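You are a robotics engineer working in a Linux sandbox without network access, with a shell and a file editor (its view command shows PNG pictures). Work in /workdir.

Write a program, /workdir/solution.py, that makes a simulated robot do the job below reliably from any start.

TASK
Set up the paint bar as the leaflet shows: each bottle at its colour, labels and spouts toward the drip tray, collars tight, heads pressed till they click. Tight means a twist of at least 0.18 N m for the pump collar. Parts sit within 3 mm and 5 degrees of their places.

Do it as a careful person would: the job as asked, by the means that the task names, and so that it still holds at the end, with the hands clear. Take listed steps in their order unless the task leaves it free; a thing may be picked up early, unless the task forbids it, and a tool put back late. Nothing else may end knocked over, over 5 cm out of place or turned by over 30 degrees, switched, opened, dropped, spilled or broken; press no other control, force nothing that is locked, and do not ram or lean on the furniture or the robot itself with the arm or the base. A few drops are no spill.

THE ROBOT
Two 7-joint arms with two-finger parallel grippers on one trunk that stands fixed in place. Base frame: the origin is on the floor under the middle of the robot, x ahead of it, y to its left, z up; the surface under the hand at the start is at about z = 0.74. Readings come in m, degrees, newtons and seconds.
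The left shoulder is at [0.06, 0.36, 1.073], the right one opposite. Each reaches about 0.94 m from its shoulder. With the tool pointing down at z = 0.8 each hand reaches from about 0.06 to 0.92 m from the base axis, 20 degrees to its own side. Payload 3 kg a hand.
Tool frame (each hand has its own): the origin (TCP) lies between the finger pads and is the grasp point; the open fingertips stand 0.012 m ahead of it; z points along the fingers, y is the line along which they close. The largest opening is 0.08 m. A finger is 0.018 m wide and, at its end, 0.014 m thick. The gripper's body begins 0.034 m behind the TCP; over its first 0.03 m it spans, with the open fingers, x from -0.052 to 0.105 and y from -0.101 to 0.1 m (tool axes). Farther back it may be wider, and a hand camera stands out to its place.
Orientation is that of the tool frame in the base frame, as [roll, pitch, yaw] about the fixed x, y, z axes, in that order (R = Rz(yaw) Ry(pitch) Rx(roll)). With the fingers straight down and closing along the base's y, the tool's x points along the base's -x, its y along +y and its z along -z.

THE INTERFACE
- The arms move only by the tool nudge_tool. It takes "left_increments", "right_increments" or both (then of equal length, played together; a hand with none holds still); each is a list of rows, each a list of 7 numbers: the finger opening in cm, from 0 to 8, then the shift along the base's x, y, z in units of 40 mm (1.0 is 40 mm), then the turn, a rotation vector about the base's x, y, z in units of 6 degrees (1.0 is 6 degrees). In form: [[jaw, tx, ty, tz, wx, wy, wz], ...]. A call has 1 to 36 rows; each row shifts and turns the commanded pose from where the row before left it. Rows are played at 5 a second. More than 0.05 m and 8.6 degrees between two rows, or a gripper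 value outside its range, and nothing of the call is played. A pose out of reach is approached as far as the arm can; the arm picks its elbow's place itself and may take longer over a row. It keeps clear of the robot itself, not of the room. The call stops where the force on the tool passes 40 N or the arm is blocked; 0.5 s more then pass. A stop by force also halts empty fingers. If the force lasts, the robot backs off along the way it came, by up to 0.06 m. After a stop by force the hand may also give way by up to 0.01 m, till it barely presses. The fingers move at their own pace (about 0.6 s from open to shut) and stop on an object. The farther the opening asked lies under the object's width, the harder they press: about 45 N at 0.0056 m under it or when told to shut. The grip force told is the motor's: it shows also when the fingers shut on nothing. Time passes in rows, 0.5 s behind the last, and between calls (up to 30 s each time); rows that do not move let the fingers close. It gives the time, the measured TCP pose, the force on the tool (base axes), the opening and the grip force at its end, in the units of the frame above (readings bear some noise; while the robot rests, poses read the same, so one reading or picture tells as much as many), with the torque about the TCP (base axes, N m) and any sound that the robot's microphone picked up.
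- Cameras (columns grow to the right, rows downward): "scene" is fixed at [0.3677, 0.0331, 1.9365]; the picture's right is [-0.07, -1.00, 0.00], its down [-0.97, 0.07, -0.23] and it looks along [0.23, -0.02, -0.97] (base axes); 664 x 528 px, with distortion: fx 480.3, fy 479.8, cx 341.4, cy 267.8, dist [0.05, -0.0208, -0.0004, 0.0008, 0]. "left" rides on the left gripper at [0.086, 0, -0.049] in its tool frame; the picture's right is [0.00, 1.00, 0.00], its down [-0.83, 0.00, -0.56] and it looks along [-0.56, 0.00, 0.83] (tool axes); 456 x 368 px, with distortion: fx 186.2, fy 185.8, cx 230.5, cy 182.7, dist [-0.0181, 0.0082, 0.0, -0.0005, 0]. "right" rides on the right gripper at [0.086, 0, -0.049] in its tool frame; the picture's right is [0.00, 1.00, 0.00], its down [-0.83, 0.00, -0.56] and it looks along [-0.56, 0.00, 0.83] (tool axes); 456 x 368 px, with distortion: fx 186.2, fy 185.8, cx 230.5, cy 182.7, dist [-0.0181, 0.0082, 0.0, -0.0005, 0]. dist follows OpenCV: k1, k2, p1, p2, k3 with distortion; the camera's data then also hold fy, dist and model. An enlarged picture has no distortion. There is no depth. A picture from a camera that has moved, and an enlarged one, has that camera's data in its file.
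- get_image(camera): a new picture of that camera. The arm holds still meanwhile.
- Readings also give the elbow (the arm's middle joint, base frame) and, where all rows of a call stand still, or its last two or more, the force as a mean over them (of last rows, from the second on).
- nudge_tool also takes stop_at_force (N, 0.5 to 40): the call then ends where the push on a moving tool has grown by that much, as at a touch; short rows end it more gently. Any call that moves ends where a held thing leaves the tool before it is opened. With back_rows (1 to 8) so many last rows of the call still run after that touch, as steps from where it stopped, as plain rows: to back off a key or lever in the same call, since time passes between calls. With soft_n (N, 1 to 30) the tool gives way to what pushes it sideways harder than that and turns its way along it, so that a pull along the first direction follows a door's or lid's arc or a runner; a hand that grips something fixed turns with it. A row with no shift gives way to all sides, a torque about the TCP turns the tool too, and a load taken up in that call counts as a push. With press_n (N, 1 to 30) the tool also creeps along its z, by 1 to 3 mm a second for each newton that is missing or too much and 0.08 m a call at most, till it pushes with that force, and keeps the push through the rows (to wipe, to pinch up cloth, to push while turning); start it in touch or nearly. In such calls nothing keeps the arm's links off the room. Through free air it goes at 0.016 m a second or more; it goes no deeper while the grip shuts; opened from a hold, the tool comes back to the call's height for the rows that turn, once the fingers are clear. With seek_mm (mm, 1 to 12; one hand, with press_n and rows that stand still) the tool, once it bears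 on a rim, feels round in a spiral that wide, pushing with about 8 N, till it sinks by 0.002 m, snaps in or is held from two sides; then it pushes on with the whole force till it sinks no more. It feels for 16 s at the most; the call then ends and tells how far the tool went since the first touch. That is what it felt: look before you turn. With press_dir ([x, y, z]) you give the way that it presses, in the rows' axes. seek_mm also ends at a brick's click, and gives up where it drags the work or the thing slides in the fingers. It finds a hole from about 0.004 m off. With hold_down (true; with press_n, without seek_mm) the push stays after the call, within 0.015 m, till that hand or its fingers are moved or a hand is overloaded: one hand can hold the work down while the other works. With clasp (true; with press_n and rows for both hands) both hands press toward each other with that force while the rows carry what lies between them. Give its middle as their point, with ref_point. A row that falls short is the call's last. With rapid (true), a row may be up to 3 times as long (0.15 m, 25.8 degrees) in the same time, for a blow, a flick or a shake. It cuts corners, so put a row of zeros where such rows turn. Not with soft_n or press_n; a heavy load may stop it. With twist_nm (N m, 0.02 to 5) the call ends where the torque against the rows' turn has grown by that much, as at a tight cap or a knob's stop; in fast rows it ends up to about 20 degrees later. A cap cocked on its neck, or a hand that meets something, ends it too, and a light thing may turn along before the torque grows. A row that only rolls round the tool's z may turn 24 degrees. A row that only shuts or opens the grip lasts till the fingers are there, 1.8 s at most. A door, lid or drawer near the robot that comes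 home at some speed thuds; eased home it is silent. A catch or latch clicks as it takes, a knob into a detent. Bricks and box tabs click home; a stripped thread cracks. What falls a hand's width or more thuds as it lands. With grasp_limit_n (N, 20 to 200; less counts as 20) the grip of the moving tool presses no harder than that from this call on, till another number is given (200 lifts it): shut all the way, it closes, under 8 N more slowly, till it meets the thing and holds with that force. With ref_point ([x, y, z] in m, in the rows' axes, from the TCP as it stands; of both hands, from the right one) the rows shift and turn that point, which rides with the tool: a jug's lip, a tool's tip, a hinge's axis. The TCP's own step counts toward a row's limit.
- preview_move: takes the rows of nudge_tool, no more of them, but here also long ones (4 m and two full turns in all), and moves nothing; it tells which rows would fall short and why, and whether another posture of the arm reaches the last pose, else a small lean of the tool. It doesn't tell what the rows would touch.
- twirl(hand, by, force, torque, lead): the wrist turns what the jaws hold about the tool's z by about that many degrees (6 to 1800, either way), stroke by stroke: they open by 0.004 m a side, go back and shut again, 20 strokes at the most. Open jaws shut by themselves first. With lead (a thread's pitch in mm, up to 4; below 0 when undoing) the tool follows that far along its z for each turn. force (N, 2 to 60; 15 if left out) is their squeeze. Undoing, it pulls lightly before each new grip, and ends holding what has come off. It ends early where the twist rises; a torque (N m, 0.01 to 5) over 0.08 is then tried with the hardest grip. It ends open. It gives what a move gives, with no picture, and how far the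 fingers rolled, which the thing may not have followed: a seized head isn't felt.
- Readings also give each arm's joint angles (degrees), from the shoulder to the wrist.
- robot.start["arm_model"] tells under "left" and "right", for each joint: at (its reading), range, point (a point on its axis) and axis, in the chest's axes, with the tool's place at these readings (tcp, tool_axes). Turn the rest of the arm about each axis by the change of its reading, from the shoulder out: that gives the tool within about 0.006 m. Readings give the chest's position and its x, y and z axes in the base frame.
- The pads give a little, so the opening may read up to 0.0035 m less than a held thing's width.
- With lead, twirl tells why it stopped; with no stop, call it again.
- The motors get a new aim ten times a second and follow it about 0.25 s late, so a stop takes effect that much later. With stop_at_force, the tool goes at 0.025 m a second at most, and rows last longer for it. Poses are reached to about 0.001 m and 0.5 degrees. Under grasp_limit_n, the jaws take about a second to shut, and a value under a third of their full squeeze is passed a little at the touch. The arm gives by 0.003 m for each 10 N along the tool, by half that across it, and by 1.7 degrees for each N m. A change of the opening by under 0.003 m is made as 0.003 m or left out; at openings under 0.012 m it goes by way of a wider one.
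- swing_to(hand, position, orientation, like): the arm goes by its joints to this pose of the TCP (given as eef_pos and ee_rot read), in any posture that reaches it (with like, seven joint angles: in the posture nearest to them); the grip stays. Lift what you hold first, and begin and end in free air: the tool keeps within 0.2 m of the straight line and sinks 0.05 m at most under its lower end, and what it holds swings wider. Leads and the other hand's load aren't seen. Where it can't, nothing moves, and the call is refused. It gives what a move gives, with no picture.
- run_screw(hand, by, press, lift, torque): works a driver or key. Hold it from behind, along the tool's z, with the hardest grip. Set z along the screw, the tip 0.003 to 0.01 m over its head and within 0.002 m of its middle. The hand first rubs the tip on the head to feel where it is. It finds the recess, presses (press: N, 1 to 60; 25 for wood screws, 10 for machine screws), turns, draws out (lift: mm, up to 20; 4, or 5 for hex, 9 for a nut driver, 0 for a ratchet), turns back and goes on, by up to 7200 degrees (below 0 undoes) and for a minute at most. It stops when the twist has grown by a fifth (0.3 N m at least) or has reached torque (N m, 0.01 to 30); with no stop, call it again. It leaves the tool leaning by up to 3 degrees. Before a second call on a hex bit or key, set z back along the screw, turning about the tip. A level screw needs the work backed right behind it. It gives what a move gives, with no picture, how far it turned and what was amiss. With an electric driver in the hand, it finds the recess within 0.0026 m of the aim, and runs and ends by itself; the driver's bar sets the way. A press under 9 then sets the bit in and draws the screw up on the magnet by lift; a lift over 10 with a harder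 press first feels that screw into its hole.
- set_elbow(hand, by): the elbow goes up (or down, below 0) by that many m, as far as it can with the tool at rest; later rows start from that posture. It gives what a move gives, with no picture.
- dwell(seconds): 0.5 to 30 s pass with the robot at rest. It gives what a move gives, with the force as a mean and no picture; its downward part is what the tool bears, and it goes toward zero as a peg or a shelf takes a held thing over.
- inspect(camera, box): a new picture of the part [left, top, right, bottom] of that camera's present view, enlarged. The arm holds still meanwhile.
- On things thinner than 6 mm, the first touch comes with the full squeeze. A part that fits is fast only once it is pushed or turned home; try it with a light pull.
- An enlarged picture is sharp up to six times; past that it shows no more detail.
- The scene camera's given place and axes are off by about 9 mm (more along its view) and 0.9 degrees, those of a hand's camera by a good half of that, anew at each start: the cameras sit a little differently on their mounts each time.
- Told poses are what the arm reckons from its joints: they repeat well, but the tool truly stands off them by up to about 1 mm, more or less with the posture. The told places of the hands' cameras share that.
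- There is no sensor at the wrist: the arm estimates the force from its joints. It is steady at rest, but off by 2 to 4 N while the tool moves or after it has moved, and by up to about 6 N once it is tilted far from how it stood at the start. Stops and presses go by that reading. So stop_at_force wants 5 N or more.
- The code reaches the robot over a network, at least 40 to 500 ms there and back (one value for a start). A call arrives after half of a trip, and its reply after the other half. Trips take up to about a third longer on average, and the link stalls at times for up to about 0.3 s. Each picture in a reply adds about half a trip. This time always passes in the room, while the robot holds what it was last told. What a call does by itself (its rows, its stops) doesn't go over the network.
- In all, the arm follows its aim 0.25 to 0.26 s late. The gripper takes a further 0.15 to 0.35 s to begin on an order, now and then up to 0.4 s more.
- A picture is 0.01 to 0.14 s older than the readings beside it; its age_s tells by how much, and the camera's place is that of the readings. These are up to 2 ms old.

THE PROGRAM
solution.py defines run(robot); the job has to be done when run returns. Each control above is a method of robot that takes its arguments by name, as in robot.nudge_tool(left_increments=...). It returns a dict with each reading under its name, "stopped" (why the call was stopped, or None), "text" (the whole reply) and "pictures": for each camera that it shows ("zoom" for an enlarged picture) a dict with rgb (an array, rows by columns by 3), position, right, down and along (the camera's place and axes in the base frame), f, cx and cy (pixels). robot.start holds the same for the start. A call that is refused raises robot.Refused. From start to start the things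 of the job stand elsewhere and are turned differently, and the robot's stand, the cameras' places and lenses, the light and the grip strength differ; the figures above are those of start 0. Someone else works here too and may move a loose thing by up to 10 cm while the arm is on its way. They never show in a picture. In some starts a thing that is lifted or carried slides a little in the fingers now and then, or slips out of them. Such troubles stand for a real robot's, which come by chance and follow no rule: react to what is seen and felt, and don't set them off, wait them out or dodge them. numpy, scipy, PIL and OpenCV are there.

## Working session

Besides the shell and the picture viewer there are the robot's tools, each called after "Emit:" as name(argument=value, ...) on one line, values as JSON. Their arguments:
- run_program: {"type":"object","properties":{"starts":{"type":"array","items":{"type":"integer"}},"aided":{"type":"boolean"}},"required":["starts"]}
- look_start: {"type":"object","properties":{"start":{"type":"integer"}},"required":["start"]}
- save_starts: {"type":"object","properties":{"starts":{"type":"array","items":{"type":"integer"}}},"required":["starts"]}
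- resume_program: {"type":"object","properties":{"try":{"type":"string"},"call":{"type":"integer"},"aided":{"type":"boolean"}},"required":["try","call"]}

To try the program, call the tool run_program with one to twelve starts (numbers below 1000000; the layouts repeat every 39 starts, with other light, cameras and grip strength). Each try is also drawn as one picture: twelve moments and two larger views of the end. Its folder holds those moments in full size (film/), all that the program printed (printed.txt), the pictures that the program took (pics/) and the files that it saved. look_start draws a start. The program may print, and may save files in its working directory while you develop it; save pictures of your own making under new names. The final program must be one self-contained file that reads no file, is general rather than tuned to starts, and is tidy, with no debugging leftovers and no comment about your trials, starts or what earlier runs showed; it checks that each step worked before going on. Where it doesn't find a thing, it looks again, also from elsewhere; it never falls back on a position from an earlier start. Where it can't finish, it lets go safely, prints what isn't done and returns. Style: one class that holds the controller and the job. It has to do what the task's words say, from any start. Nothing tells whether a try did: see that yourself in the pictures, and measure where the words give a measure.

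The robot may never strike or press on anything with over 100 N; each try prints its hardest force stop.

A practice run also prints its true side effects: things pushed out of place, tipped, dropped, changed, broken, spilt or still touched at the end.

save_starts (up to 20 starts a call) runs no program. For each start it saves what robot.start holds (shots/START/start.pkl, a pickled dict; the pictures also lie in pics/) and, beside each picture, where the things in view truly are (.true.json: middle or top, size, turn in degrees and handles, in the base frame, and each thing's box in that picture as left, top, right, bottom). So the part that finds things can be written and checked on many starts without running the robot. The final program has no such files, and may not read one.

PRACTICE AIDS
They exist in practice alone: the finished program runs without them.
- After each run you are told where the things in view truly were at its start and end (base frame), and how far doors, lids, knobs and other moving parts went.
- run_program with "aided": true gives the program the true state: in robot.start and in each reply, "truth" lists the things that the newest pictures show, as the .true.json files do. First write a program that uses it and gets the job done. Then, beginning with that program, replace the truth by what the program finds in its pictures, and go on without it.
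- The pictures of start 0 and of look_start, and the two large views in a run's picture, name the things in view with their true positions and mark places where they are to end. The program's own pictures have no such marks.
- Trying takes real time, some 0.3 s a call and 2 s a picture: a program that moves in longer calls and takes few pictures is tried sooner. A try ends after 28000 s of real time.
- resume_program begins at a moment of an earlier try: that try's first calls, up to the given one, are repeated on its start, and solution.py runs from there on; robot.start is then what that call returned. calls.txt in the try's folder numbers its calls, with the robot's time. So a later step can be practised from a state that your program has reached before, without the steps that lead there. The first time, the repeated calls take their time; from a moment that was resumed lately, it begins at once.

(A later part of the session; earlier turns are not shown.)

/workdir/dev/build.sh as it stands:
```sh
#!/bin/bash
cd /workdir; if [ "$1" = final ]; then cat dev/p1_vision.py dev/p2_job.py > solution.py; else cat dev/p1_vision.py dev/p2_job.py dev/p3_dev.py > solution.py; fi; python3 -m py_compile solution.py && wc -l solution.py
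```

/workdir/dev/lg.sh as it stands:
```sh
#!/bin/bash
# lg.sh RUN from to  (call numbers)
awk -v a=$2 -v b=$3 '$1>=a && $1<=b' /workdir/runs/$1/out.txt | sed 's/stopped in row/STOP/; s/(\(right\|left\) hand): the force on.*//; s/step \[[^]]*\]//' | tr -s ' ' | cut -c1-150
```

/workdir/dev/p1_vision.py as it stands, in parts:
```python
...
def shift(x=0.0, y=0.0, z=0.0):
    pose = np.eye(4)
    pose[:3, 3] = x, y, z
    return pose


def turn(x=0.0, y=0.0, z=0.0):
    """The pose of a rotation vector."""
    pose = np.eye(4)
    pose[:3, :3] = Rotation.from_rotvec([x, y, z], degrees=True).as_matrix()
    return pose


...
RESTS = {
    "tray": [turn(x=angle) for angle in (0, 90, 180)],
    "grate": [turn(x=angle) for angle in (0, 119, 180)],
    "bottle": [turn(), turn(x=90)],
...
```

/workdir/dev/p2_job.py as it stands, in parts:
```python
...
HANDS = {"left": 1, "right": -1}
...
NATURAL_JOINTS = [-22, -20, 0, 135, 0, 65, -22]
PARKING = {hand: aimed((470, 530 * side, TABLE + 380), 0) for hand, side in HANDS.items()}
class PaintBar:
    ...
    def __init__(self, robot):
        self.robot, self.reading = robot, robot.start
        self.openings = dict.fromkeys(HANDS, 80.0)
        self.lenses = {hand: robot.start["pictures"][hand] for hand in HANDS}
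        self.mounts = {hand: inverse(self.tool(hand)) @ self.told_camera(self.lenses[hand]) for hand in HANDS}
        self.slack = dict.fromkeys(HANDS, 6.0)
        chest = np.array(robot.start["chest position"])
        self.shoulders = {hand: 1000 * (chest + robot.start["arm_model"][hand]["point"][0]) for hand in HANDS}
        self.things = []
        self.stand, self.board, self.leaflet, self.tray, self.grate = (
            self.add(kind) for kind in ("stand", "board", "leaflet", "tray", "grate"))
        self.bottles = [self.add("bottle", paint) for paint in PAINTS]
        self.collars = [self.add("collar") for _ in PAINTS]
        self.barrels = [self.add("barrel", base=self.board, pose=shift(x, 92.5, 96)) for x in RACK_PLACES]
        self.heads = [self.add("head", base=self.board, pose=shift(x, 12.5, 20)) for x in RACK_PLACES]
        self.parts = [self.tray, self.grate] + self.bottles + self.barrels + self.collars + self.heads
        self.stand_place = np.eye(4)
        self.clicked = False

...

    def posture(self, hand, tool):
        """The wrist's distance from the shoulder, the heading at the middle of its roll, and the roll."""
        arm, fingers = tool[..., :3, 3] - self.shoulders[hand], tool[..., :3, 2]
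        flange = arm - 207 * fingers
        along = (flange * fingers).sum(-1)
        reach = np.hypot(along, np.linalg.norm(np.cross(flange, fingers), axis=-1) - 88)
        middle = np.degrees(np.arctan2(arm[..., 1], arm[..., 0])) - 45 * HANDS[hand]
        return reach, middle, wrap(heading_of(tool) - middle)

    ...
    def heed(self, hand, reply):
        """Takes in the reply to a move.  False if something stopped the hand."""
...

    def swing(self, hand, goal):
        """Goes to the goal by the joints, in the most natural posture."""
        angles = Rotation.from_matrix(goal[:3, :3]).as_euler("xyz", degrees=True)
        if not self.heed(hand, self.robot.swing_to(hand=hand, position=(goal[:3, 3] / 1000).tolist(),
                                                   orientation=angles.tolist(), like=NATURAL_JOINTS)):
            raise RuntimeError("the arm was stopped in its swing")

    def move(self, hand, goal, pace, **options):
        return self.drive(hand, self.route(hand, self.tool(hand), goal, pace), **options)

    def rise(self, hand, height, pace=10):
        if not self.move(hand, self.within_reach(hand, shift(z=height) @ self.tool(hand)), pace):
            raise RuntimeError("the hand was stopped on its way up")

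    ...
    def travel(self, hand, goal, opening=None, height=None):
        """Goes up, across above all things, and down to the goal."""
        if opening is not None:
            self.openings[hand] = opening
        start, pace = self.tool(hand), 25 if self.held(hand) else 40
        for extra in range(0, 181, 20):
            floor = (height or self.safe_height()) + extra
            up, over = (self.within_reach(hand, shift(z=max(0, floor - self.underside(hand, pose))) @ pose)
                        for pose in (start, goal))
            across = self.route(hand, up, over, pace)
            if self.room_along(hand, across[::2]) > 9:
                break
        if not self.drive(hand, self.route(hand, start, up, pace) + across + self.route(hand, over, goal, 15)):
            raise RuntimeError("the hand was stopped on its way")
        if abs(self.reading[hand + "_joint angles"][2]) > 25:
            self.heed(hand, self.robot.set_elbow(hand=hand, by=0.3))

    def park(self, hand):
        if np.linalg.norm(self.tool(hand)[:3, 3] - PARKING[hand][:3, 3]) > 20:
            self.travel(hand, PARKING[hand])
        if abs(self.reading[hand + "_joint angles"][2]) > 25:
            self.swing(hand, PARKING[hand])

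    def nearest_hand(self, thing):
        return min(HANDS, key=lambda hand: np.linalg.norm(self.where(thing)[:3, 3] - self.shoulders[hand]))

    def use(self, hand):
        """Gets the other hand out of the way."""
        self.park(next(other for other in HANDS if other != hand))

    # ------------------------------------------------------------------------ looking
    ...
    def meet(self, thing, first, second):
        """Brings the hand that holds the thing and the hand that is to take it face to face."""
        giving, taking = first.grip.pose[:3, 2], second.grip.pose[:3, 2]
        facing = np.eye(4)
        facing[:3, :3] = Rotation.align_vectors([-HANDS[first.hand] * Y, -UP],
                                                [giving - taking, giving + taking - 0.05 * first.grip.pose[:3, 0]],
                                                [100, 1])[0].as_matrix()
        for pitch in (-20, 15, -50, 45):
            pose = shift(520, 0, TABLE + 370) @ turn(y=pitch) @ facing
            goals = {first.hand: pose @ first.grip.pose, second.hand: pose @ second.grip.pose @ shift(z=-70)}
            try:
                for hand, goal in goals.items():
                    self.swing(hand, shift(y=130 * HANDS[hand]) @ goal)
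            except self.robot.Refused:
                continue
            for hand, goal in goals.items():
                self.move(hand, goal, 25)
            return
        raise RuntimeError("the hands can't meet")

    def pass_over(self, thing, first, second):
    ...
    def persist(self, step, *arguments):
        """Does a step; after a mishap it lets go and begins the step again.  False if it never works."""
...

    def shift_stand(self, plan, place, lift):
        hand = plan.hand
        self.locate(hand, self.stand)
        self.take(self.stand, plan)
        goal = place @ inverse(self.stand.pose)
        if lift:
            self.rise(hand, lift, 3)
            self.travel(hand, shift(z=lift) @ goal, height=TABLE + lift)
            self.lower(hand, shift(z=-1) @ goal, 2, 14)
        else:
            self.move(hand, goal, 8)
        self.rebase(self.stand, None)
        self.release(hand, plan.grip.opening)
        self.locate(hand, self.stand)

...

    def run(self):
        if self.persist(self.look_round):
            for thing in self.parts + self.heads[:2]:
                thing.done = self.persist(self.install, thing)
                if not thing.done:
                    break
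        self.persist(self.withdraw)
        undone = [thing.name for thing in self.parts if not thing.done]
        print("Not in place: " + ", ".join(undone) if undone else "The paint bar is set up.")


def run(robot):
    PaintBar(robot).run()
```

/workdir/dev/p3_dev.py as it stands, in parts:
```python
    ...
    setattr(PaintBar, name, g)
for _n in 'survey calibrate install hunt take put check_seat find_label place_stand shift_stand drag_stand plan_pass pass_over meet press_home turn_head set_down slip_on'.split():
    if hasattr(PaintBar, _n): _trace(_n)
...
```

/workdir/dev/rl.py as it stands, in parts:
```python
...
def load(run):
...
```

Emit:
run_program(starts=[9,14,19,12,48,53], aided=true)

```text
start 9: the program ran to its end; ended at 709 s after 355 calls; force stops 0; side effects: none; picture: runs/024_start9/film.png
truly, at the start (base frame, m): paint bar stand middle [0.529, 0.035, 0.761], turned -6.0 degrees; square yellow paint bottle middle [0.526, 0.342, 0.796], turned 164.0 degrees; pump barrel middle [0.82, -0.146, 0.813], turned -91.0 degrees; square blue paint bottle middle [0.548, 0.487, 0.796], turned 25.0 degrees; pump barrel middle [0.819, -0.216, 0.813], turned -91.0 degrees; square green paint bottle middle [0.709, 0.159, 0.796], turned -155.0 degrees; pump barrel middle [0.818, -0.286, 0.813], turned -91.0 degrees; drip tray middle [0.806, 0.369, 0.748], turned -98.0 degrees; steel grate middle [0.659, 0.336, 0.752], turned -135.0 degrees; pump collar middle [0.538, -0.143, 0.748], turned 7.0 degrees; pump head middle [0.715, -0.145, 0.774], turned -91.0 degrees; pump collar middle [0.599, -0.235, 0.752], turned 28.0 degrees; pump head middle [0.713, -0.215, 0.774], turned -91.0 degrees; pump collar middle [0.427,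 -0.281, 0.748], turned -53.0 degrees; pump head middle [0.712, -0.285, 0.774], turned -91.0 degrees; drying board middle [0.726, -0.215, 0.788], turned -91.0 degrees
truly, at the end (base frame, m): paint bar stand middle [0.529, 0.035, 0.761], turned -6.0 degrees; square yellow paint bottle middle [0.458, 0.076, 0.808], turned -6.0 degrees; pump barrel middle [0.458, 0.076, 0.841], turned -67.0 degrees; square blue paint bottle middle [0.548, 0.487, 0.796], turned 25.0 degrees; pump barrel middle [0.819, -0.216, 0.813], turned -91.0 degrees; square green paint bottle middle [0.709, 0.159, 0.796], turned -155.0 degrees; pump barrel middle [0.818, -0.286, 0.813], turned -91.0 degrees; drip tray middle [0.806, 0.369, 0.748], turned -98.0 degrees; steel grate middle [0.659, 0.336, 0.752], turned -135.0 degrees; pump collar middle [0.458, 0.076, 0.86], turned -162.0 degrees; pump head middle [0.456, 0.052, 0.905], turned -7.0 degrees; pump collar middle [0.599, -0.235, 0.752], turned 28.0 degrees; pump head middle [0.713, -0.215, 0.774], turned -91.0 degrees; pump collar middle [0.427, -0.281, 0.748], turned -53.0 degrees; pump head middle [0.712, -0.285, 0.774], turned -91.0 degrees
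the head has slipped out of the fingers

start 14: the program ran to its end; ended at 1345 s after 596 calls; force stops 0; side effects: none; picture: runs/024_start14/film.png
truly, at the start (base frame, m): paint bar stand middle [0.559, 0.03, 0.761], turned -66.0 degrees; square yellow paint bottle middle [0.579, 0.36, 0.796], turned 86.0 degrees; pump barrel middle [0.785, -0.17, 0.813], turned -90.0 degrees; square blue paint bottle middle [0.608, 0.455, 0.796], turned 29.0 degrees; pump barrel middle [0.785, -0.24, 0.813], turned -90.0 degrees; square green paint bottle middle [0.55, 0.277, 0.796], turned -176.0 degrees; pump barrel middle [0.785, -0.31, 0.813], turned -90.0 degrees; drip tray middle [0.8, 0.33, 0.748], turned -90.0 degrees; steel grate middle [0.7, 0.364, 0.752], turned -92.0 degrees; pump collar middle [0.489, -0.198, 0.748], turned 130.0 degrees; pump head middle [0.68, -0.17, 0.774], turned -90.0 degrees; pump collar middle [0.594, -0.279, 0.754], turned -37.0 degrees; pump head middle [0.68, -0.24, 0.774], turned -90.0 degrees; pump collar middle [0.537, -0.379, 0.748], turned -42.0 degrees; pump head middle [0.68, -0.31, 0.774], turned -90.0 degrees; drying board middle [0.693, -0.24, 0.788], turned -90.0 degrees
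truly, at the end (base frame, m): paint bar stand middle [0.559, 0.03, 0.761], turned -65.0 degrees; square yellow paint bottle middle [0.579, 0.36, 0.796], turned 86.0 degrees; pump barrel middle [0.785, -0.17, 0.813], turned -90.0 degrees; square blue paint bottle middle [0.608, 0.455, 0.796], turned 29.0 degrees; pump barrel middle [0.785, -0.24, 0.813], turned -90.0 degrees; square green paint bottle middle [0.621, -0.024, 0.808], turned -66.0 degrees; pump barrel middle [0.621, -0.024, 0.841], turned -154.0 degrees; drip tray middle [0.8, 0.33, 0.748], turned -90.0 degrees; steel grate middle [0.7, 0.364, 0.752], turned -92.0 degrees; pump collar middle [0.489, -0.198, 0.748], turned 130.0 degrees; pump head middle [0.68, -0.17, 0.774], turned -90.0 degrees; pump collar middle [0.594, -0.279, 0.754], turned -37.0 degrees; pump head middle [0.68, -0.24, 0.774], turned -90.0 degrees; pump collar middle [0.621, -0.024, 0.86], turned 35.0 degrees; pump head middle [0.599, -0.034, 0.905], turned -66.0 degrees
the green bottle has slipped out of the fingers
the barrel has slipped out of the fingers
the collar has slipped out of the fingers
the head has slipped out of the fingers

start 19: the program ran to its end; ended at 1221 s after 596 calls; force stops 0; side effects: none; picture: runs/024_start19/film.png
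truly, at the start (base frame, m): paint bar stand middle [0.583, 0.163, 0.761], turned -82.0 degrees; square yellow paint bottle middle [0.514, 0.407, 0.796], turned 146.0 degrees; pump barrel middle [0.828, -0.122, 0.813], turned -104.0 degrees; square blue paint bottle middle [0.602, 0.509, 0.796], turned 2.0 degrees; pump barrel middle [0.81, -0.19, 0.813], turned -104.0 degrees; square green paint bottle middle [0.606, 0.377, 0.796], turned 64.0 degrees; pump barrel middle [0.793, -0.257, 0.813], turned -104.0 degrees; drip tray middle [0.796, 0.51, 0.748], turned 73.0 degrees; steel grate middle [0.695, 0.428, 0.752], turned 93.0 degrees; pump collar middle [0.691, -0.032, 0.753], turned 173.0 degrees; pump head middle [0.726, -0.095, 0.774], turned -104.0 degrees; pump collar middle [0.455, -0.01, 0.748], turned 95.0 degrees; pump head middle [0.708, -0.163, 0.774], turned -104.0 degrees; pump collar middle [0.574, -0.23, 0.753], turned -166.0 degrees; pump head middle [0.691, -0.231, 0.774], turned -104.0 degrees; drying board middle [0.721, -0.166, 0.788], turned -104.0 degrees
truly, at the end (base frame, m): paint bar stand middle [0.583, 0.163, 0.761], turned -82.0 degrees; square yellow paint bottle middle [0.607, 0.24, 0.808], turned -82.0 degrees; pump barrel middle [0.607, 0.24, 0.841], turned -145.0 degrees; square blue paint bottle middle [0.602, 0.509, 0.796], turned 2.0 degrees; pump barrel middle [0.81, -0.19, 0.813], turned -104.0 degrees; square green paint bottle middle [0.606, 0.377, 0.796], turned 64.0 degrees; pump barrel middle [0.793, -0.257, 0.813], turned -104.0 degrees; drip tray middle [0.796, 0.51, 0.748], turned 73.0 degrees; steel grate middle [0.695, 0.428, 0.752], turned 93.0 degrees; pump collar middle [0.691, -0.032, 0.753], turned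 173.0 degrees; pump head middle [0.582, 0.236, 0.905], turned -82.0 degrees; pump collar middle [0.607, 0.24, 0.86], turned -58.0 degrees; pump head middle [0.708, -0.163, 0.774], turned -104.0 degrees; pump collar middle [0.401, 0.38, 0.748], turned -17.0 degrees; pump head middle [0.691, -0.231, 0.774], turned -104.0 degrees
the barrel has slipped out of the fingers
the collar has slipped out of the fingers
the head has slipped out of the fingers
it found no way there; nothing moved

start 12: the program ran to its end; ended at 1233 s after 574 calls; force stops 0; side effects: none; picture: runs/024_start12/film.png
truly, at the start (base frame, m): paint bar stand middle [0.591, 0.068, 0.761], turned -177.0 degrees; square yellow paint bottle middle [0.617, 0.351, 0.796], turned -178.0 degrees; pump barrel middle [0.855, -0.168, 0.813], turned -107.0 degrees; square blue paint bottle middle [0.554, 0.592, 0.796], turned 56.0 degrees; pump barrel middle [0.834, -0.235, 0.813], turned -107.0 degrees; square green paint bottle middle [0.603, 0.21, 0.796], turned 22.0 degrees; pump barrel middle [0.814, -0.302, 0.813], turned -107.0 degrees; drip tray middle [0.775, 0.386, 0.748], turned 97.0 degrees; steel grate middle [0.69, 0.325, 0.752], turned -93.0 degrees; pump collar middle [0.53, -0.135, 0.748], turned 58.0 degrees; pump head middle [0.754, -0.137, 0.774], turned -107.0 degrees; pump collar middle [0.648, -0.195, 0.754], turned 26.0 degrees; pump head middle [0.734, -0.204, 0.774], turned -107.0 degrees; pump collar middle [0.446, -0.263, 0.748], turned -145.0 degrees; pump head middle [0.714, -0.272, 0.774], turned -107.0 degrees; drying board middle [0.746, -0.208, 0.788], turned -107.0 degrees
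truly, at the end (base frame, m): paint bar stand middle [0.591, 0.068, 0.761], turned -178.0 degrees; square yellow paint bottle middle [0.617, 0.351, 0.796], turned -178.0 degrees; pump barrel middle [0.854, -0.168, 0.813], turned -107.0 degrees; square blue paint bottle middle [0.592, 0.034, 0.808], turned -179.0 degrees; pump barrel middle [0.593, 0.034, 0.841], turned -66.0 degrees; square green paint bottle middle [0.603, 0.21, 0.796], turned 22.0 degrees; pump barrel middle [0.814, -0.302, 0.813], turned -107.0 degrees; drip tray middle [0.775, 0.386, 0.748], turned 97.0 degrees; steel grate middle [0.69, 0.325, 0.752], turned -93.0 degrees; pump collar middle [0.592, 0.034, 0.86], turned -139.0 degrees; pump head middle [0.754, -0.137, 0.774], turned -107.0 degrees; pump collar middle [0.648, -0.195, 0.754], turned 26.0 degrees; pump head middle [0.592, 0.059, 0.904], turned -179.0 degrees; pump collar middle [0.446, -0.263, 0.748], turned -145.0 degrees; pump head middle [0.714, -0.272, 0.774], turned -107.0 degrees
the blue bottle has slipped out of the fingers
there is no way to take the blue bottle to its place
the barrel has slipped out of the fingers
the collar has slipped out of the fingers
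the head has slipped out of the fingers

start 48: the program ran to its end; ended at 1107 s after 559 calls; force stops 0; side effects: none; picture: runs/024_start48/film.png
truly, at the start (base frame, m): paint bar stand middle [0.529, 0.035, 0.761], turned -6.0 degrees; square yellow paint bottle middle [0.526, 0.342, 0.796], turned 164.0 degrees; pump barrel middle [0.82, -0.146, 0.813], turned -91.0 degrees; square blue paint bottle middle [0.548, 0.487, 0.796], turned 25.0 degrees; pump barrel middle [0.819, -0.216, 0.813], turned -91.0 degrees; square green paint bottle middle [0.709, 0.159, 0.796], turned -155.0 degrees; pump barrel middle [0.818, -0.286, 0.813], turned -91.0 degrees; drip tray middle [0.806, 0.369, 0.748], turned -98.0 degrees; steel grate middle [0.659, 0.336, 0.752], turned -135.0 degrees; pump collar middle [0.538, -0.143, 0.748], turned 7.0 degrees; pump head middle [0.715, -0.145, 0.774], turned -91.0 degrees; pump collar middle [0.599, -0.235, 0.752], turned 28.0 degrees; pump head middle [0.713, -0.215, 0.774], turned -91.0 degrees; pump collar middle [0.427, -0.281, 0.748], turned -53.0 degrees; pump head middle [0.712, -0.285, 0.774], turned -91.0 degrees; drying board middle [0.726, -0.215, 0.788], turned -91.0 degrees
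truly, at the end (base frame, m): paint bar stand middle [0.529, 0.035, 0.761], turned -7.0 degrees; square yellow paint bottle middle [0.526, 0.342, 0.796], turned 164.0 degrees; pump barrel middle [0.82, -0.146, 0.813], turned -91.0 degrees; square blue paint bottle middle [0.548, 0.487, 0.796], turned 25.0 degrees; pump barrel middle [0.819, -0.216, 0.813], turned -91.0 degrees; square green paint bottle middle [0.606, 0.06, 0.808], turned -7.0 degrees; pump barrel middle [0.607, 0.06, 0.841], turned -68.0 degrees; drip tray middle [0.806, 0.369, 0.748], turned -98.0 degrees; steel grate middle [0.659, 0.336, 0.752], turned -135.0 degrees; pump collar middle [0.538, -0.143, 0.748], turned 7.0 degrees; pump head middle [0.715, -0.145, 0.774], turned -91.0 degrees; pump collar middle [0.606, 0.06, 0.86], turned 153.0 degrees; pump head middle [0.714, -0.215, 0.774], turned -91.0 degrees; pump collar middle [0.427, -0.281, 0.748], turned -53.0 degrees; pump head middle [0.604, 0.035, 0.905], turned -7.0 degrees
the barrel has slipped out of the fingers
the collar has slipped out of the fingers
the head has slipped out of the fingers

start 53: the program ran to its end; ended at 1059 s after 554 calls; force stops 0; side effects: none; picture: runs/024_start53/film.png
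truly, at the start (base frame, m): paint bar stand middle [0.559, 0.03, 0.761], turned -65.0 degrees; square yellow paint bottle middle [0.579, 0.36, 0.796], turned 86.0 degrees; pump barrel middle [0.785, -0.17, 0.813], turned -90.0 degrees; square blue paint bottle middle [0.608, 0.456, 0.796], turned 29.0 degrees; pump barrel middle [0.785, -0.24, 0.813], turned -90.0 degrees; square green paint bottle middle [0.549, 0.277, 0.796], turned -176.0 degrees; pump barrel middle [0.785, -0.31, 0.813], turned -90.0 degrees; drip tray middle [0.8, 0.33, 0.748], turned -90.0 degrees; steel grate middle [0.7, 0.364, 0.752], turned -92.0 degrees; pump collar middle [0.489, -0.198, 0.748], turned 130.0 degrees; pump head middle [0.68, -0.17, 0.774], turned -90.0 degrees; pump collar middle [0.594, -0.279, 0.754], turned -37.0 degrees; pump head middle [0.68, -0.24, 0.774], turned -90.0 degrees; pump collar middle [0.537, -0.378, 0.748], turned -42.0 degrees; pump head middle [0.68, -0.31, 0.774], turned -90.0 degrees; drying board middle [0.693, -0.24, 0.788], turned -90.0 degrees
truly, at the end (base frame, m): paint bar stand middle [0.559, 0.03, 0.761], turned -66.0 degrees; square yellow paint bottle middle [0.579, 0.36, 0.796], turned 86.0 degrees; pump barrel middle [0.785, -0.17, 0.813], turned -90.0 degrees; square blue paint bottle middle [0.608, 0.456, 0.796], turned 29.0 degrees; pump barrel middle [0.785, -0.24, 0.813], turned -90.0 degrees; square green paint bottle middle [0.62, -0.025, 0.808], turned -66.0 degrees; pump barrel middle [0.62, -0.024, 0.841], turned 175.0 degrees; drip tray middle [0.8, 0.33, 0.748], turned -90.0 degrees; steel grate middle [0.7, 0.364, 0.752], turned -92.0 degrees; pump collar middle [0.489, -0.198, 0.748], turned 130.0 degrees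; pump head middle [0.68, -0.17, 0.774], turned -90.0 degrees; pump collar middle [0.62, -0.025, 0.86], turned 149.0 degrees; pump head middle [0.68, -0.24, 0.774], turned -90.0 degrees; pump collar middle [0.475, -0.455, 0.748], turned 86.0 degrees; pump head middle [0.597, -0.035, 0.906], turned -66.0 degrees
the barrel has slipped out of the fingers
the collar has slipped out of the fingers
the collar has slipped out of the fingers
the head has slipped out of the fingers
```

```bash
cd /workdir; for s in 9 14 19 12 48 53; do echo == $s; grep -v "fit#\|  \. \(left\|right\)\|press\|-> True\|survey\|find_label\|twists\|tighten\|calibrate\|place_stand\|swing_to\|slip_on\|check_seat\| meet \| pass_over" runs/024_start$s/out.txt | tr -s ' ' | sed 's/plan(//g; s/cost //g' | grep -A1 "plan_pass\|!!\|hold moved\|SHORT\|joints" | grep -v "^--\|install\|plan_pass" | awk '!/hold moved/ || /-?[2-9]\.[0-9]? /' | cut -c1-170; done
```

```text
== 9
 35 80 . joints [-15.2, 13.7, 57.3, 124.4, -15.5, 49.2, 91.4]
 38 83 . joints [-12.6, 14.6, 50.7, 121.9, -14.9, 49.7, 47.0]
 44 91 . joints [-8.1, 11.3, 48.6, 124.6, -11.4, 48.2, -72.4]
263 518 !! the head has slipped out of the fingers
306 626 . joints [-113.0, -16.0, 157.1, 114.7, 7.8, 50.8, 60.0]
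309 631 . joints [-104.8, -19.6, 151.4, 110.7, 11.4, 52.6, -38.7]
312 635 . joints [-121.8, -11.2, 159.4, 126.8, 5.9, 42.6, -26.6]
315 640 . joints [-104.9, -16.0, 142.2, 123.3, 13.8, 44.5, -131.7]
316 640 take head14 right 2.4 at [ 0. 0. 23.9] head 115 lean 12 yaw 0)
318 651 . joints [-119.8, -27.3, 162.7, 126.5, 75.8, 19.2, -111.7]
327 663 put head14 right 0
329 667 . joints [-94.6, -18.3, 138.9, 120.4, 32.4, 44.7, -85.9]
348 691 . joints [-107.6, -13.3, 153.5, 116.2, 7.4, 52.4, -58.0]
351 696 . joints [-93.8, -10.1, 139.9, 121.9, 8.4, 50.7, -158.6]
354 704 . joints [-162.4, 25.3, 144.4, 132.1, -15.1, 69.6, -10.2]
355 709 end; real 527 cpu 54
== 14
 37 90 . joints [-10.3, 16.0, 50.6, 120.8, -16.4, 49.8, 90.0]
 80 189 !! the green bottle has slipped out of the fingers
110 258 . joints [-29.0, -8.7, 50.5, 153.2, 12.2, 33.2, 70.5]
130 303 take green bottle7 right 0.4 at [ 0. 0. 104.] head 180 lean 0 yaw 0)
172 394 . SHORT right hand out of reach, approached as far as the arm can: row 18 (row 18: joint 4 at its end (1 is at the shoulder); short by 0.004 m and 1.0 degrees)
174 398 !! the barrel has slipped out of the fingers
176 401 . SHORT right hand out of reach, approached as far as the arm can: row 2 (row 2: joint 4 at its end (1 is at the shoulder); short by 0.011 m and 0.0 degrees)
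216 489 -> right 1.3 at [ 0. 7.9 -15.1] head 90 lean 84 yaw 0) | left 4.2 at [ 0. 0. 20.2] head 90 lean 24 yaw 0)
297 669 !! the collar has slipped out of the fingers
300 675 . SHORT right hand out of reach, approached as far as the arm can: row 4 (row 4: joint 5, 6 at its end (1 is at the shoulder); short by 0.019 m and 4.0 degrees)
301 676 . joints [51.1, -32.6, -52.4, 138.6, 163.9, -32.8, -190.6]
339 767 -> left 4.2 at [ 0. -0. 0.] head -30 lean 180 yaw 0) | right 4.0 at [ 0. 0. 19.] head -120 lean 0 yaw 0)
496 1115 !! the head has slipped out of the fingers
535 1206 -> right 2.1 at [ 0. -0. -2.] head -180 lean 180 yaw 0) | left 1.6 at [ 0. 0. 22.] head 90 lean 0 yaw 0)
596 1345 end; real 892 cpu 91
== 19
115 244 !! the barrel has slipped out of the fingers
153 327 -> right 1.3 at [ 0. 7.9 -15. ] head 90 lean 83 yaw 0) | left 4.2 at [ 0. 0. 20.2] head 90 lean 24 yaw 0)
207 435 . joints [-32.7, 12.6, 48.0, 123.5, -12.7, 48.2, -77.1]
213 445 . joints [-31.0, 12.7, 47.4, 122.4, -12.1, 49.4, -76.5]
222 460 take collar8 left 3.8 at [ 0. 0. 19.] head 15 lean 0 yaw 270)
236 493 !! the collar has slipped out of the fingers
261 549 . joints [-0.1, 10.4, 46.7, 131.3, -11.3, 42.2, 94.6]
264 553 . joints [-13.2, 1.4, 52.9, 139.9, -1.9, 39.4, -19.1]
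267 558 . joints [-11.4, 16.2, 49.0, 126.0, -17.4, 44.6, -110.7]
279 583 take collar8 left 3.8 at [ 0. 0. 19.] head -0 lean 0 yaw 120)
389 779 . joints [-40.4, 17.6, 56.0, 124.5, -20.2, 47.3, -91.8]
415 834 !! the head has slipped out of the fingers
456 924 -> right 4.5 at [ 7.9 -40.8 20. ] head -81 lean 90 yaw 0) | left 7.2 at [ 0. 0. 23.9] head -65 lean 12 yaw 0)
477 971 . joints [-72.1, 84.5, 109.3, 134.4, -41.8, 62.0, -126.7]
478 976 . joints [-94.4, 38.6, 111.7, 124.0, 13.1, 64.8, -143.3]
496 1006 set_down left head14
536 1101 -> right 2.1 at [-0.1 0. -2. ] head 180 lean 179 yaw 0) | left 1.6 at [ 0. 0. 22.] head 90 lean 0 yaw 0)
596 1221 end; real 837 cpu 80
== 12
 78 178 !! the blue bottle has slipped out of the fingers
113 261 -> None | None
113 261 !! there is no way to take the blue bottle to its place
171 389 !! the barrel has slipped out of the fingers
197 447 . joints [-9.7, 8.3, 49.0, 139.0, -10.9, 36.1, 87.8]
200 452 . joints [-26.6, 6.9, 62.5, 142.2, -10.6, 35.1, -15.5]
213 477 -> right 1.3 at [ 0. 7.9 -15. ] head -90 lean 83 yaw 0) | left 2.9 at [ 0. 0. 17.] head 90 lean 0 yaw 0)
296 658 !! the collar has slipped out of the fingers
465 1002 !! the head has slipped out of the fingers
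507 1093 -> left 4.4 at [ 7.9 -40.8 20. ] head 98 lean 90 yaw 0) | right 6.3 at [ 0. 0. 25.2] head -65 lean 24 yaw 0)
529 1151 . joints [-65.9, 80.0, 101.6, 121.3, -37.5, 60.4, -103.0]
548 1187 put head15 right 0
550 1193 hold moved [-1. 1. -0.2 2.4 1.8 0. ]
574 1233 end; real 829 cpu 82
== 48
 36 78 . joints [-13.2, 13.3, 55.4, 124.6, -14.6, 48.6, 91.4]
 39 81 . joints [-12.4, 14.4, 50.5, 122.3, -14.5, 49.4, 46.9]
 45 88 . joints [-6.9, 11.1, 47.3, 124.8, -11.0, 47.9, -72.6]
120 250 !! the barrel has slipped out of the fingers
147 306 . joints [-39.7, -12.2, 80.9, 148.6, 21.0, 35.5, 63.6]
150 310 . joints [-19.8, -7.5, 55.1, 151.6, 11.9, 33.4, -34.9]
153 315 . joints [-14.8, 1.5, 47.8, 145.0, -1.9, 33.8, -125.1]
164 334 -> left 1.4 at [ -0. 7.9 -15.1] head -90 lean 83 yaw 0) | right 2.9 at [ 0. 0. 17.] head 90 lean 0 yaw 0)
245 495 !! the collar has slipped out of the fingers
286 576 -> right 1.3 at [0. 0.1 0. ] head 90 lean 180 yaw 0) | left 4.0 at [ 0. 0. 19.] head -0 lean 0 yaw 0)
450 893 !! the head has slipped out of the fingers
476 947 . joints [-25.6, 15.3, 50.5, 127.2, -17.3, 44.3, 96.3]
479 952 . joints [-42.4, 11.5, 60.9, 133.1, -15.2, 42.3, -10.2]
492 978 -> left 2.0 at [ 0.2 -0. -2. ] head 180 lean 179 yaw 0) | right 1.6 at [ 0. 0. 22.] head 90 lean 0 yaw 0)
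559 1106 end; real 769 cpu 83
== 53
 35 75 . joints [-7.6, 15.5, 47.6, 120.4, -14.7, 49.8, 88.3]
108 220 !! the barrel has slipped out of the fingers
148 297 -> right 1.3 at [ 0. 8. -15.1] head 90 lean 84 yaw 0) | left 4.2 at [ 0. 0. 20.2] head 90 lean 24 yaw 0)
168 344 . joints [66.2, -44.8, -51.1, 146.4, 23.8, 35.6, -101.3]
187 375 put barrel13 left 0
228 453 !! the collar has slipped out of the fingers
277 545 !! the collar has slipped out of the fingers
306 600 . joints [-50.3, 10.0, 57.7, 133.6, -12.8, 41.6, -3.8]
320 624 take collar10 right 3.7 at [ 0. 0. 19.] head -30 lean 0 yaw 120)
448 856 !! the head has slipped out of the fingers
488 935 -> left 2.1 at [-0.1 0. -2. ] head -180 lean 179 yaw 0) | right 1.6 at [ 0. 0. 22.] head 90 lean 0 yaw 0)
554 1059 end; real 746 cpu 84
```

```bash
cd /workdir && dev/lg.sh 024_start12 95 130 | grep -v "fit#.* \(board\|leaflet\|tray\|grate\|stand\)" | cut -c1-135 | tail -22; echo; dev/lg.sh 024_start53 250 320 | grep -v "fit#.* \(board\|leaflet\|tray\|grate\|stand\|bottle\|barrel\)" | cut -c1-135 | head -34
```

```text
 99 221 fit#50 bottle n8 q 0.87/0.87 at [616.6 351.7 740.1] 2.3 err [-0.4 0.8 0.1] dyaw 0.3 tilt 0.0/0
 99 221 fit#51 bottle n8 q 0.84/0.84 at [603. 210.2 740.1] 22.3 err [0. 0.2 0.1] dyaw 0.3 tilt 0.0/0
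 99 221 fit#52 bottle n8 q 0.85/0.85 at [602.9 210.3 740.1] 23.2 err [-0.1 0.2 0.1] dyaw 1.2 tilt 0.0/0
105 241 fit#53 bottle n3 q 0.28/0.29 at [510.2 358.7 740.8] -8.1 err [ -6.1 -32.3 32.8] dyaw 0.9 tilt 0.3/90
105 241 fit#54 bottle n3 q 0.89/0.83 at [507.2 335.6 763.3] 171.5 err [-0.5 0. -0.2] dyaw 0.5 tilt 89.5/90
105 241 place_stand
113 261 fit#57 bottle n2 q 0.32/0.24 at [514.8 382.8 741.3] 81.4 err [-1.8 -9. 33.3] dyaw 0.4 tilt 1.0/90
113 261 fit#58 bottle n2 q 0.80/0.69 at [507.5 335.8 763.5] 171.4 err [-0.2 0.2 -0.6] dyaw 0.4 tilt 90.1/90
113 261 find_label left blue bottle6
113 261 plan_pass blue bottle6 
113 261 -> None | None
113 261 !! there is no way to take the blue bottle to its place
113 261 install blue bottle6
113 261 place_stand
121 279 fit#61 bottle n2 q 0.31/0.25 at [514.9 381.7 740.5] -98.6 err [-1.6 -9.7 32.4] dyaw 0.4 tilt 0.7/90
121 279 fit#62 bottle n2 q 0.82/0.74 at [507.2 335.7 764. ] 171.4 err [-0.4 0. 0.2] dyaw 0.4 tilt 89.8/90
121 279 find_label left blue bottle6
121 279 take blue bottle6 plan(left cost 9.4 at [ 0. 0. 107.6] head 90 lean 30 yaw 0)
123 286 fit#63 bottle n1 q 0.81/0.67 at [507.5 335.4 763.8] -8.7 err [ 0. -0.2 -0. ] dyaw 0.3 tilt 89.8/90
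123 286 fit#64 bottle n3 q 0.85/0.83 at [507.5 335.4 762.9] -8.4 err [-0.3 -0.2 -0.1] dyaw 0.6 tilt 89.0/90
127 293 . left 10 [523.1 441.9 764.4] F [1.4, -0.9, 0.1] T [-0.09, 0.36, -0.4] w 0.0496 
129 297 put blue bottle6 left 0

258 508 fit#117 collar n3 q 0.85/0.79 at [ 594.2 -278.9 745.9] -19.4 err [0.1 0.1 0.4] tilt 0.2/0
258 508 fit#118 collar n3 q 0.83/0.79 at [ 594.2 -278.8 745.9] 32.4 err [0.1 0.1 0.4] tilt 0.4/0
258 508 fit#119 collar n3 q 0.35/0.29 at [ 588.6 -274.4 756.6] 48.9 err [ 1. -1. 2.2] tilt 92.9/0
258 508 fit#120 collar n3 q 0.44/0.35 at [ 594.8 -279.8 761.7] 97.1 err [ 0.1 0.1 -0.7] tilt 171.9/0
258 508 place_stand
267 526 fit#123 collar n2 q 0.80/0.74 at [ 594.3 -279. 746.1] -100.5 err [0.3 0. 0.6] tilt 0.5/0
267 526 fit#124 collar n2 q 0.78/0.72 at [ 594.1 -278.6 745.8] 16.3 err [0.1 0.2 0.3] tilt 1.3/0
267 526 fit#125 collar n2 q 0.39/0.38 at [ 593.4 -278.2 755.1] 14.4 err [ 1.5 -7.4 1.5] tilt 87.1/0
267 526 fit#126 collar n2 q 0.49/0.47 at [ 594.3 -279.1 761.8] 48.6 err [ 0.2 0.1 -0.7] tilt 178.2/0
267 526 take collar10 plan(right cost 3.8 at [ 0. 0. 19.] head 105 lean 0 yaw 0)
269 534 fit#127 collar n1 q 0.93/0.75 at [ 594. -279.1 746.1] -100.5 err [-0. -0. 0.6] tilt 0.4/0
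269 534 fit#128 collar n3 q 0.85/0.80 at [ 594.3 -279. 745.9] -100.5 err [0.2 0. 0.4] tilt 0.2/0
271 537 . right 5 [ 594.2 -278.5 765.3] F [-0.8, 1.7, -0.3] T [-0.16, -0.04, 0.06] w 0.0518 
276 544 put collar10 right 0
277 545 . right 18 [ 593.8 -279.5 872.2] F [0.0, 1.6, -1.5] T [-0.13, 0.03, 0.04] w 0.0 STOP 4 (right hand): the held thing left the to
277 545 !! the collar has slipped out of the fingers
279 549 install collar10
279 549 hunt collar10
279 549 survey
306 600 . joints [-50.3, 10.0, 57.7, 133.6, -12.8, 41.6, -3.8]
310 605 fit#157 collar n3 q 0.82/0.76 at [ 592.8 -279.8 745.8] -100.5 err [-0.2 -0.7 0.3] tilt 0.1/0
310 605 fit#158 collar n3 q 0.80/0.72 at [ 592.9 -279.9 745.8] -116.7 err [-0.2 -0.8 0.3] tilt 0.6/0
310 605 fit#159 collar n3 q 0.33/0.28 at [ 586.1 -274.7 755.7] 52.2 err [-0.2 -0.9 2.2] tilt 86.8/0
310 605 fit#160 collar n3 q 0.52/0.48 at [ 592.9 -280.1 761.7] -100.5 err [-0.3 -0.8 -0.8] tilt 177.5/0
310 605 place_stand
320 624 fit#163 collar n2 q 0.84/0.77 at [ 592.4 -279.6 745.7] 32.4 err [-0.5 -0.6 0.2] tilt 0.5/0
320 624 fit#164 collar n2 q 0.83/0.75 at [ 593. -279.4 745.7] -68.1 err [-0.3 -0.5 0.2] tilt 1.9/0
320 624 fit#165 collar n2 q 0.42/0.34 at [ 591.8 -279. 754.9] -1.7 err [-1.5 -8.5 1.3] tilt 87.2/0
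320 624 fit#166 collar n2 q 0.51/0.47 at [ 592.6 -279.7 761.3] -51.8 err [-0.4 -0.6 -1.2] tilt 179.1/0
320 624 take collar10 plan(right cost 3.7 at [ 0. 0. 19.] head -30 lean 0 yaw 120)
```

```bash
cd /workdir && python3 - <<'EOF'
p='dev/p2_job.py'; s=open(p).read()
def rep(a,b):
    global s
    assert s.count(a)==1,(s.count(a),a); s=s.replace(a,b)
a=s.index('    def swing(self, hand, goal):'); b=s.index('    def move(self, hand, goal, pace')
s=s[:a]+'''    def swing(self, hand, goal):
        """Goes to the goal by the joints, in the most natural posture.  False if the arm finds no way."""
        angles = Rotation.from_matrix(goal[:3, :3]).as_euler("xyz", degrees=True)
        try:
            reply = self.robot.swing_to(hand=hand, position=(goal[:3, 3] / 1000).tolist(), orientation=angles.tolist(),
                                        like=NATURAL_JOINTS)
        except self.robot.Refused:
            return False
        if not self.heed(hand, reply):
            raise RuntimeError("the arm was stopped in its swing")
        return True

'''+s[b:]
rep('''        if abs(self.reading[hand + "_joint angles"][2]) > 25:
            self.heed(''','''        if self.winding(hand) > 25:
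            self.heed(''')
rep('''        if abs(self.reading[hand + "_joint angles"][2]) > 25:
            self.swing(''','''        if self.winding(hand) > 25:
            self.swing(''')
rep('''    def posture(self, hand, tool):''','''    def winding(self, hand):
        """How far the upper arm is turned from its natural posture."""
        return abs(self.reading[hand + "_joint angles"][2])

    def posture(self, hand, tool):''')
rep('''        """Gets the other hand out of the way."""
        self.park(next(other for other in HANDS if other != hand))
''','''        """Gets the other hand out of the way, and unwinds this arm if it needs it."""
        for other in HANDS:
            if other != hand or self.winding(hand) > 75:
                self.park(other)
''')
rep('''            try:
                for hand, goal in goals.items():
                    self.swing(hand, shift(y=130 * HANDS[hand]) @ goal)
            except self.robot.Refused:
                continue
            for hand, goal in goals.items():
                self.move(hand, goal, 25)
            return
''','''            if all(self.swing(hand, shift(y=130 * HANDS[hand]) @ goal) for hand, goal in goals.items()):
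                for hand, goal in goals.items():
                    self.move(hand, goal, 25)
                return
''')
rep('''                self.swing(hand, PARKING[hand])

    def check_hold''','''                self.swing(hand, PARKING[hand])
                self.park(hand)

    def check_hold''')
rep('''            for thing in self.parts + self.heads[:2]:
                thing.done = self.persist(self.install, thing)
                if not thing.done:
                    break
''','''            for parts in self.steps:
                for thing in parts * 2:
                    if not thing.done or thing.kind == "head":
                        thing.done = self.persist(self.install, thing)
                if not all(thing.done for thing in parts):
                    break
''')
rep('''        self.parts = [self.tray, self.grate] + self.bottles + self.barrels + self.collars + self.heads
''','''        self.steps = [[self.tray], [self.grate], self.bottles, self.barrels, self.collars, self.heads]
        self.parts = sum(self.steps, [])
''')
rep('''    def run(self):
''','''    def run(self):
        """Each step's parts get a second turn: one may have been in another's way, and heads turn easily."""
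''')
open(p,'w').write(s)
p='dev/p1_vision.py'; s=open(p).read()
rep('''    "tray": [turn(x=angle) for angle in (0, 90, 180)],
    "grate": [turn(x=angle) for angle in (0, 119, 180)],''','''    "tray": [turn(y=angle) for angle in (10, 20, 30)] + [turn(x=angle) for angle in (0, 20, 90, 180)],
    "grate": [turn(y=angle) for angle in (10, 20, 30)] + [turn(x=angle) for angle in (0, 20, 119, 180)],''')
open(p,'w').write(s)
p='dev/p3_dev.py'; s=open(p).read()
s=s.replace("place_stand shift_stand","shift_stand")
open(p,'w').write(s)
EOF
cat > dev/tight.py <<'EOF'
import pickle,sys,glob,re,numpy as np
for d in sorted(glob.glob(f'/workdir/runs/{sys.argv[1]}_start*'), key=lambda d:int(d.split('start')[1])):
    A,_=pickle.load(open(d+'/all.pkl','rb')); L=open(d+'/out.txt').read().split('\n'); out=[]
    def seen(c0,c1,at,name,z=None):
        return [t for a in A if c0<=a['call']<=c1 and a['truth'] for t in a['truth'] if name in t['name'] and np.hypot(*(np.array(t['centre'][:2])*1000-at))<12 and (z is None or abs(t['centre'][2]*1000-z)<3)]
    for i,l in enumerate(L):
        if ' tighten ' not in l: continue
        c=int(l.split()[0]); a=A[c+4]; h='left' if 'left' in l else 'right'; at=np.array(a[h+'_eef_pos'][:2])*1000
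        b=seen(c-25,c+8,at,'collar',868); e=seen(c+40,9999,at,'collar',860); bb=seen(0,c,at,'bottle',808); be=seen(c+40,9999,at,'bottle',808)
        if not b: b=seen(c-25,c,at,'collar')
        if not(b and e): out.append('?'); continue
        out.append(f"{(b[-1]['yaw']-900-e[-1]['yaw']+be[-1]['yaw']-bb[-1]['yaw']+180)%360-180:.0f}@{b[-1]['centre'][2]*1000:.0f}")
    print(d.split('/')[-1],out)
EOF
python3 dev/tight.py 023; python3 dev/tight.py 024; dev/build.sh
```

```text
023_start5 ['11@868', '13@868', '-82@868']
023_start10 ['-36@868', '14@868', '11@868']
023_start16 ['11@868', '12@868', '13@868']
023_start18 ['14@868', '14@868', '-58@868']
024_start9 ['13@868']
024_start12 ['18@868']
024_start14 ['13@868']
024_start19 ['12@868']
024_start48 ['14@868']
024_start53 ['12@868']
1763 solution.py
```

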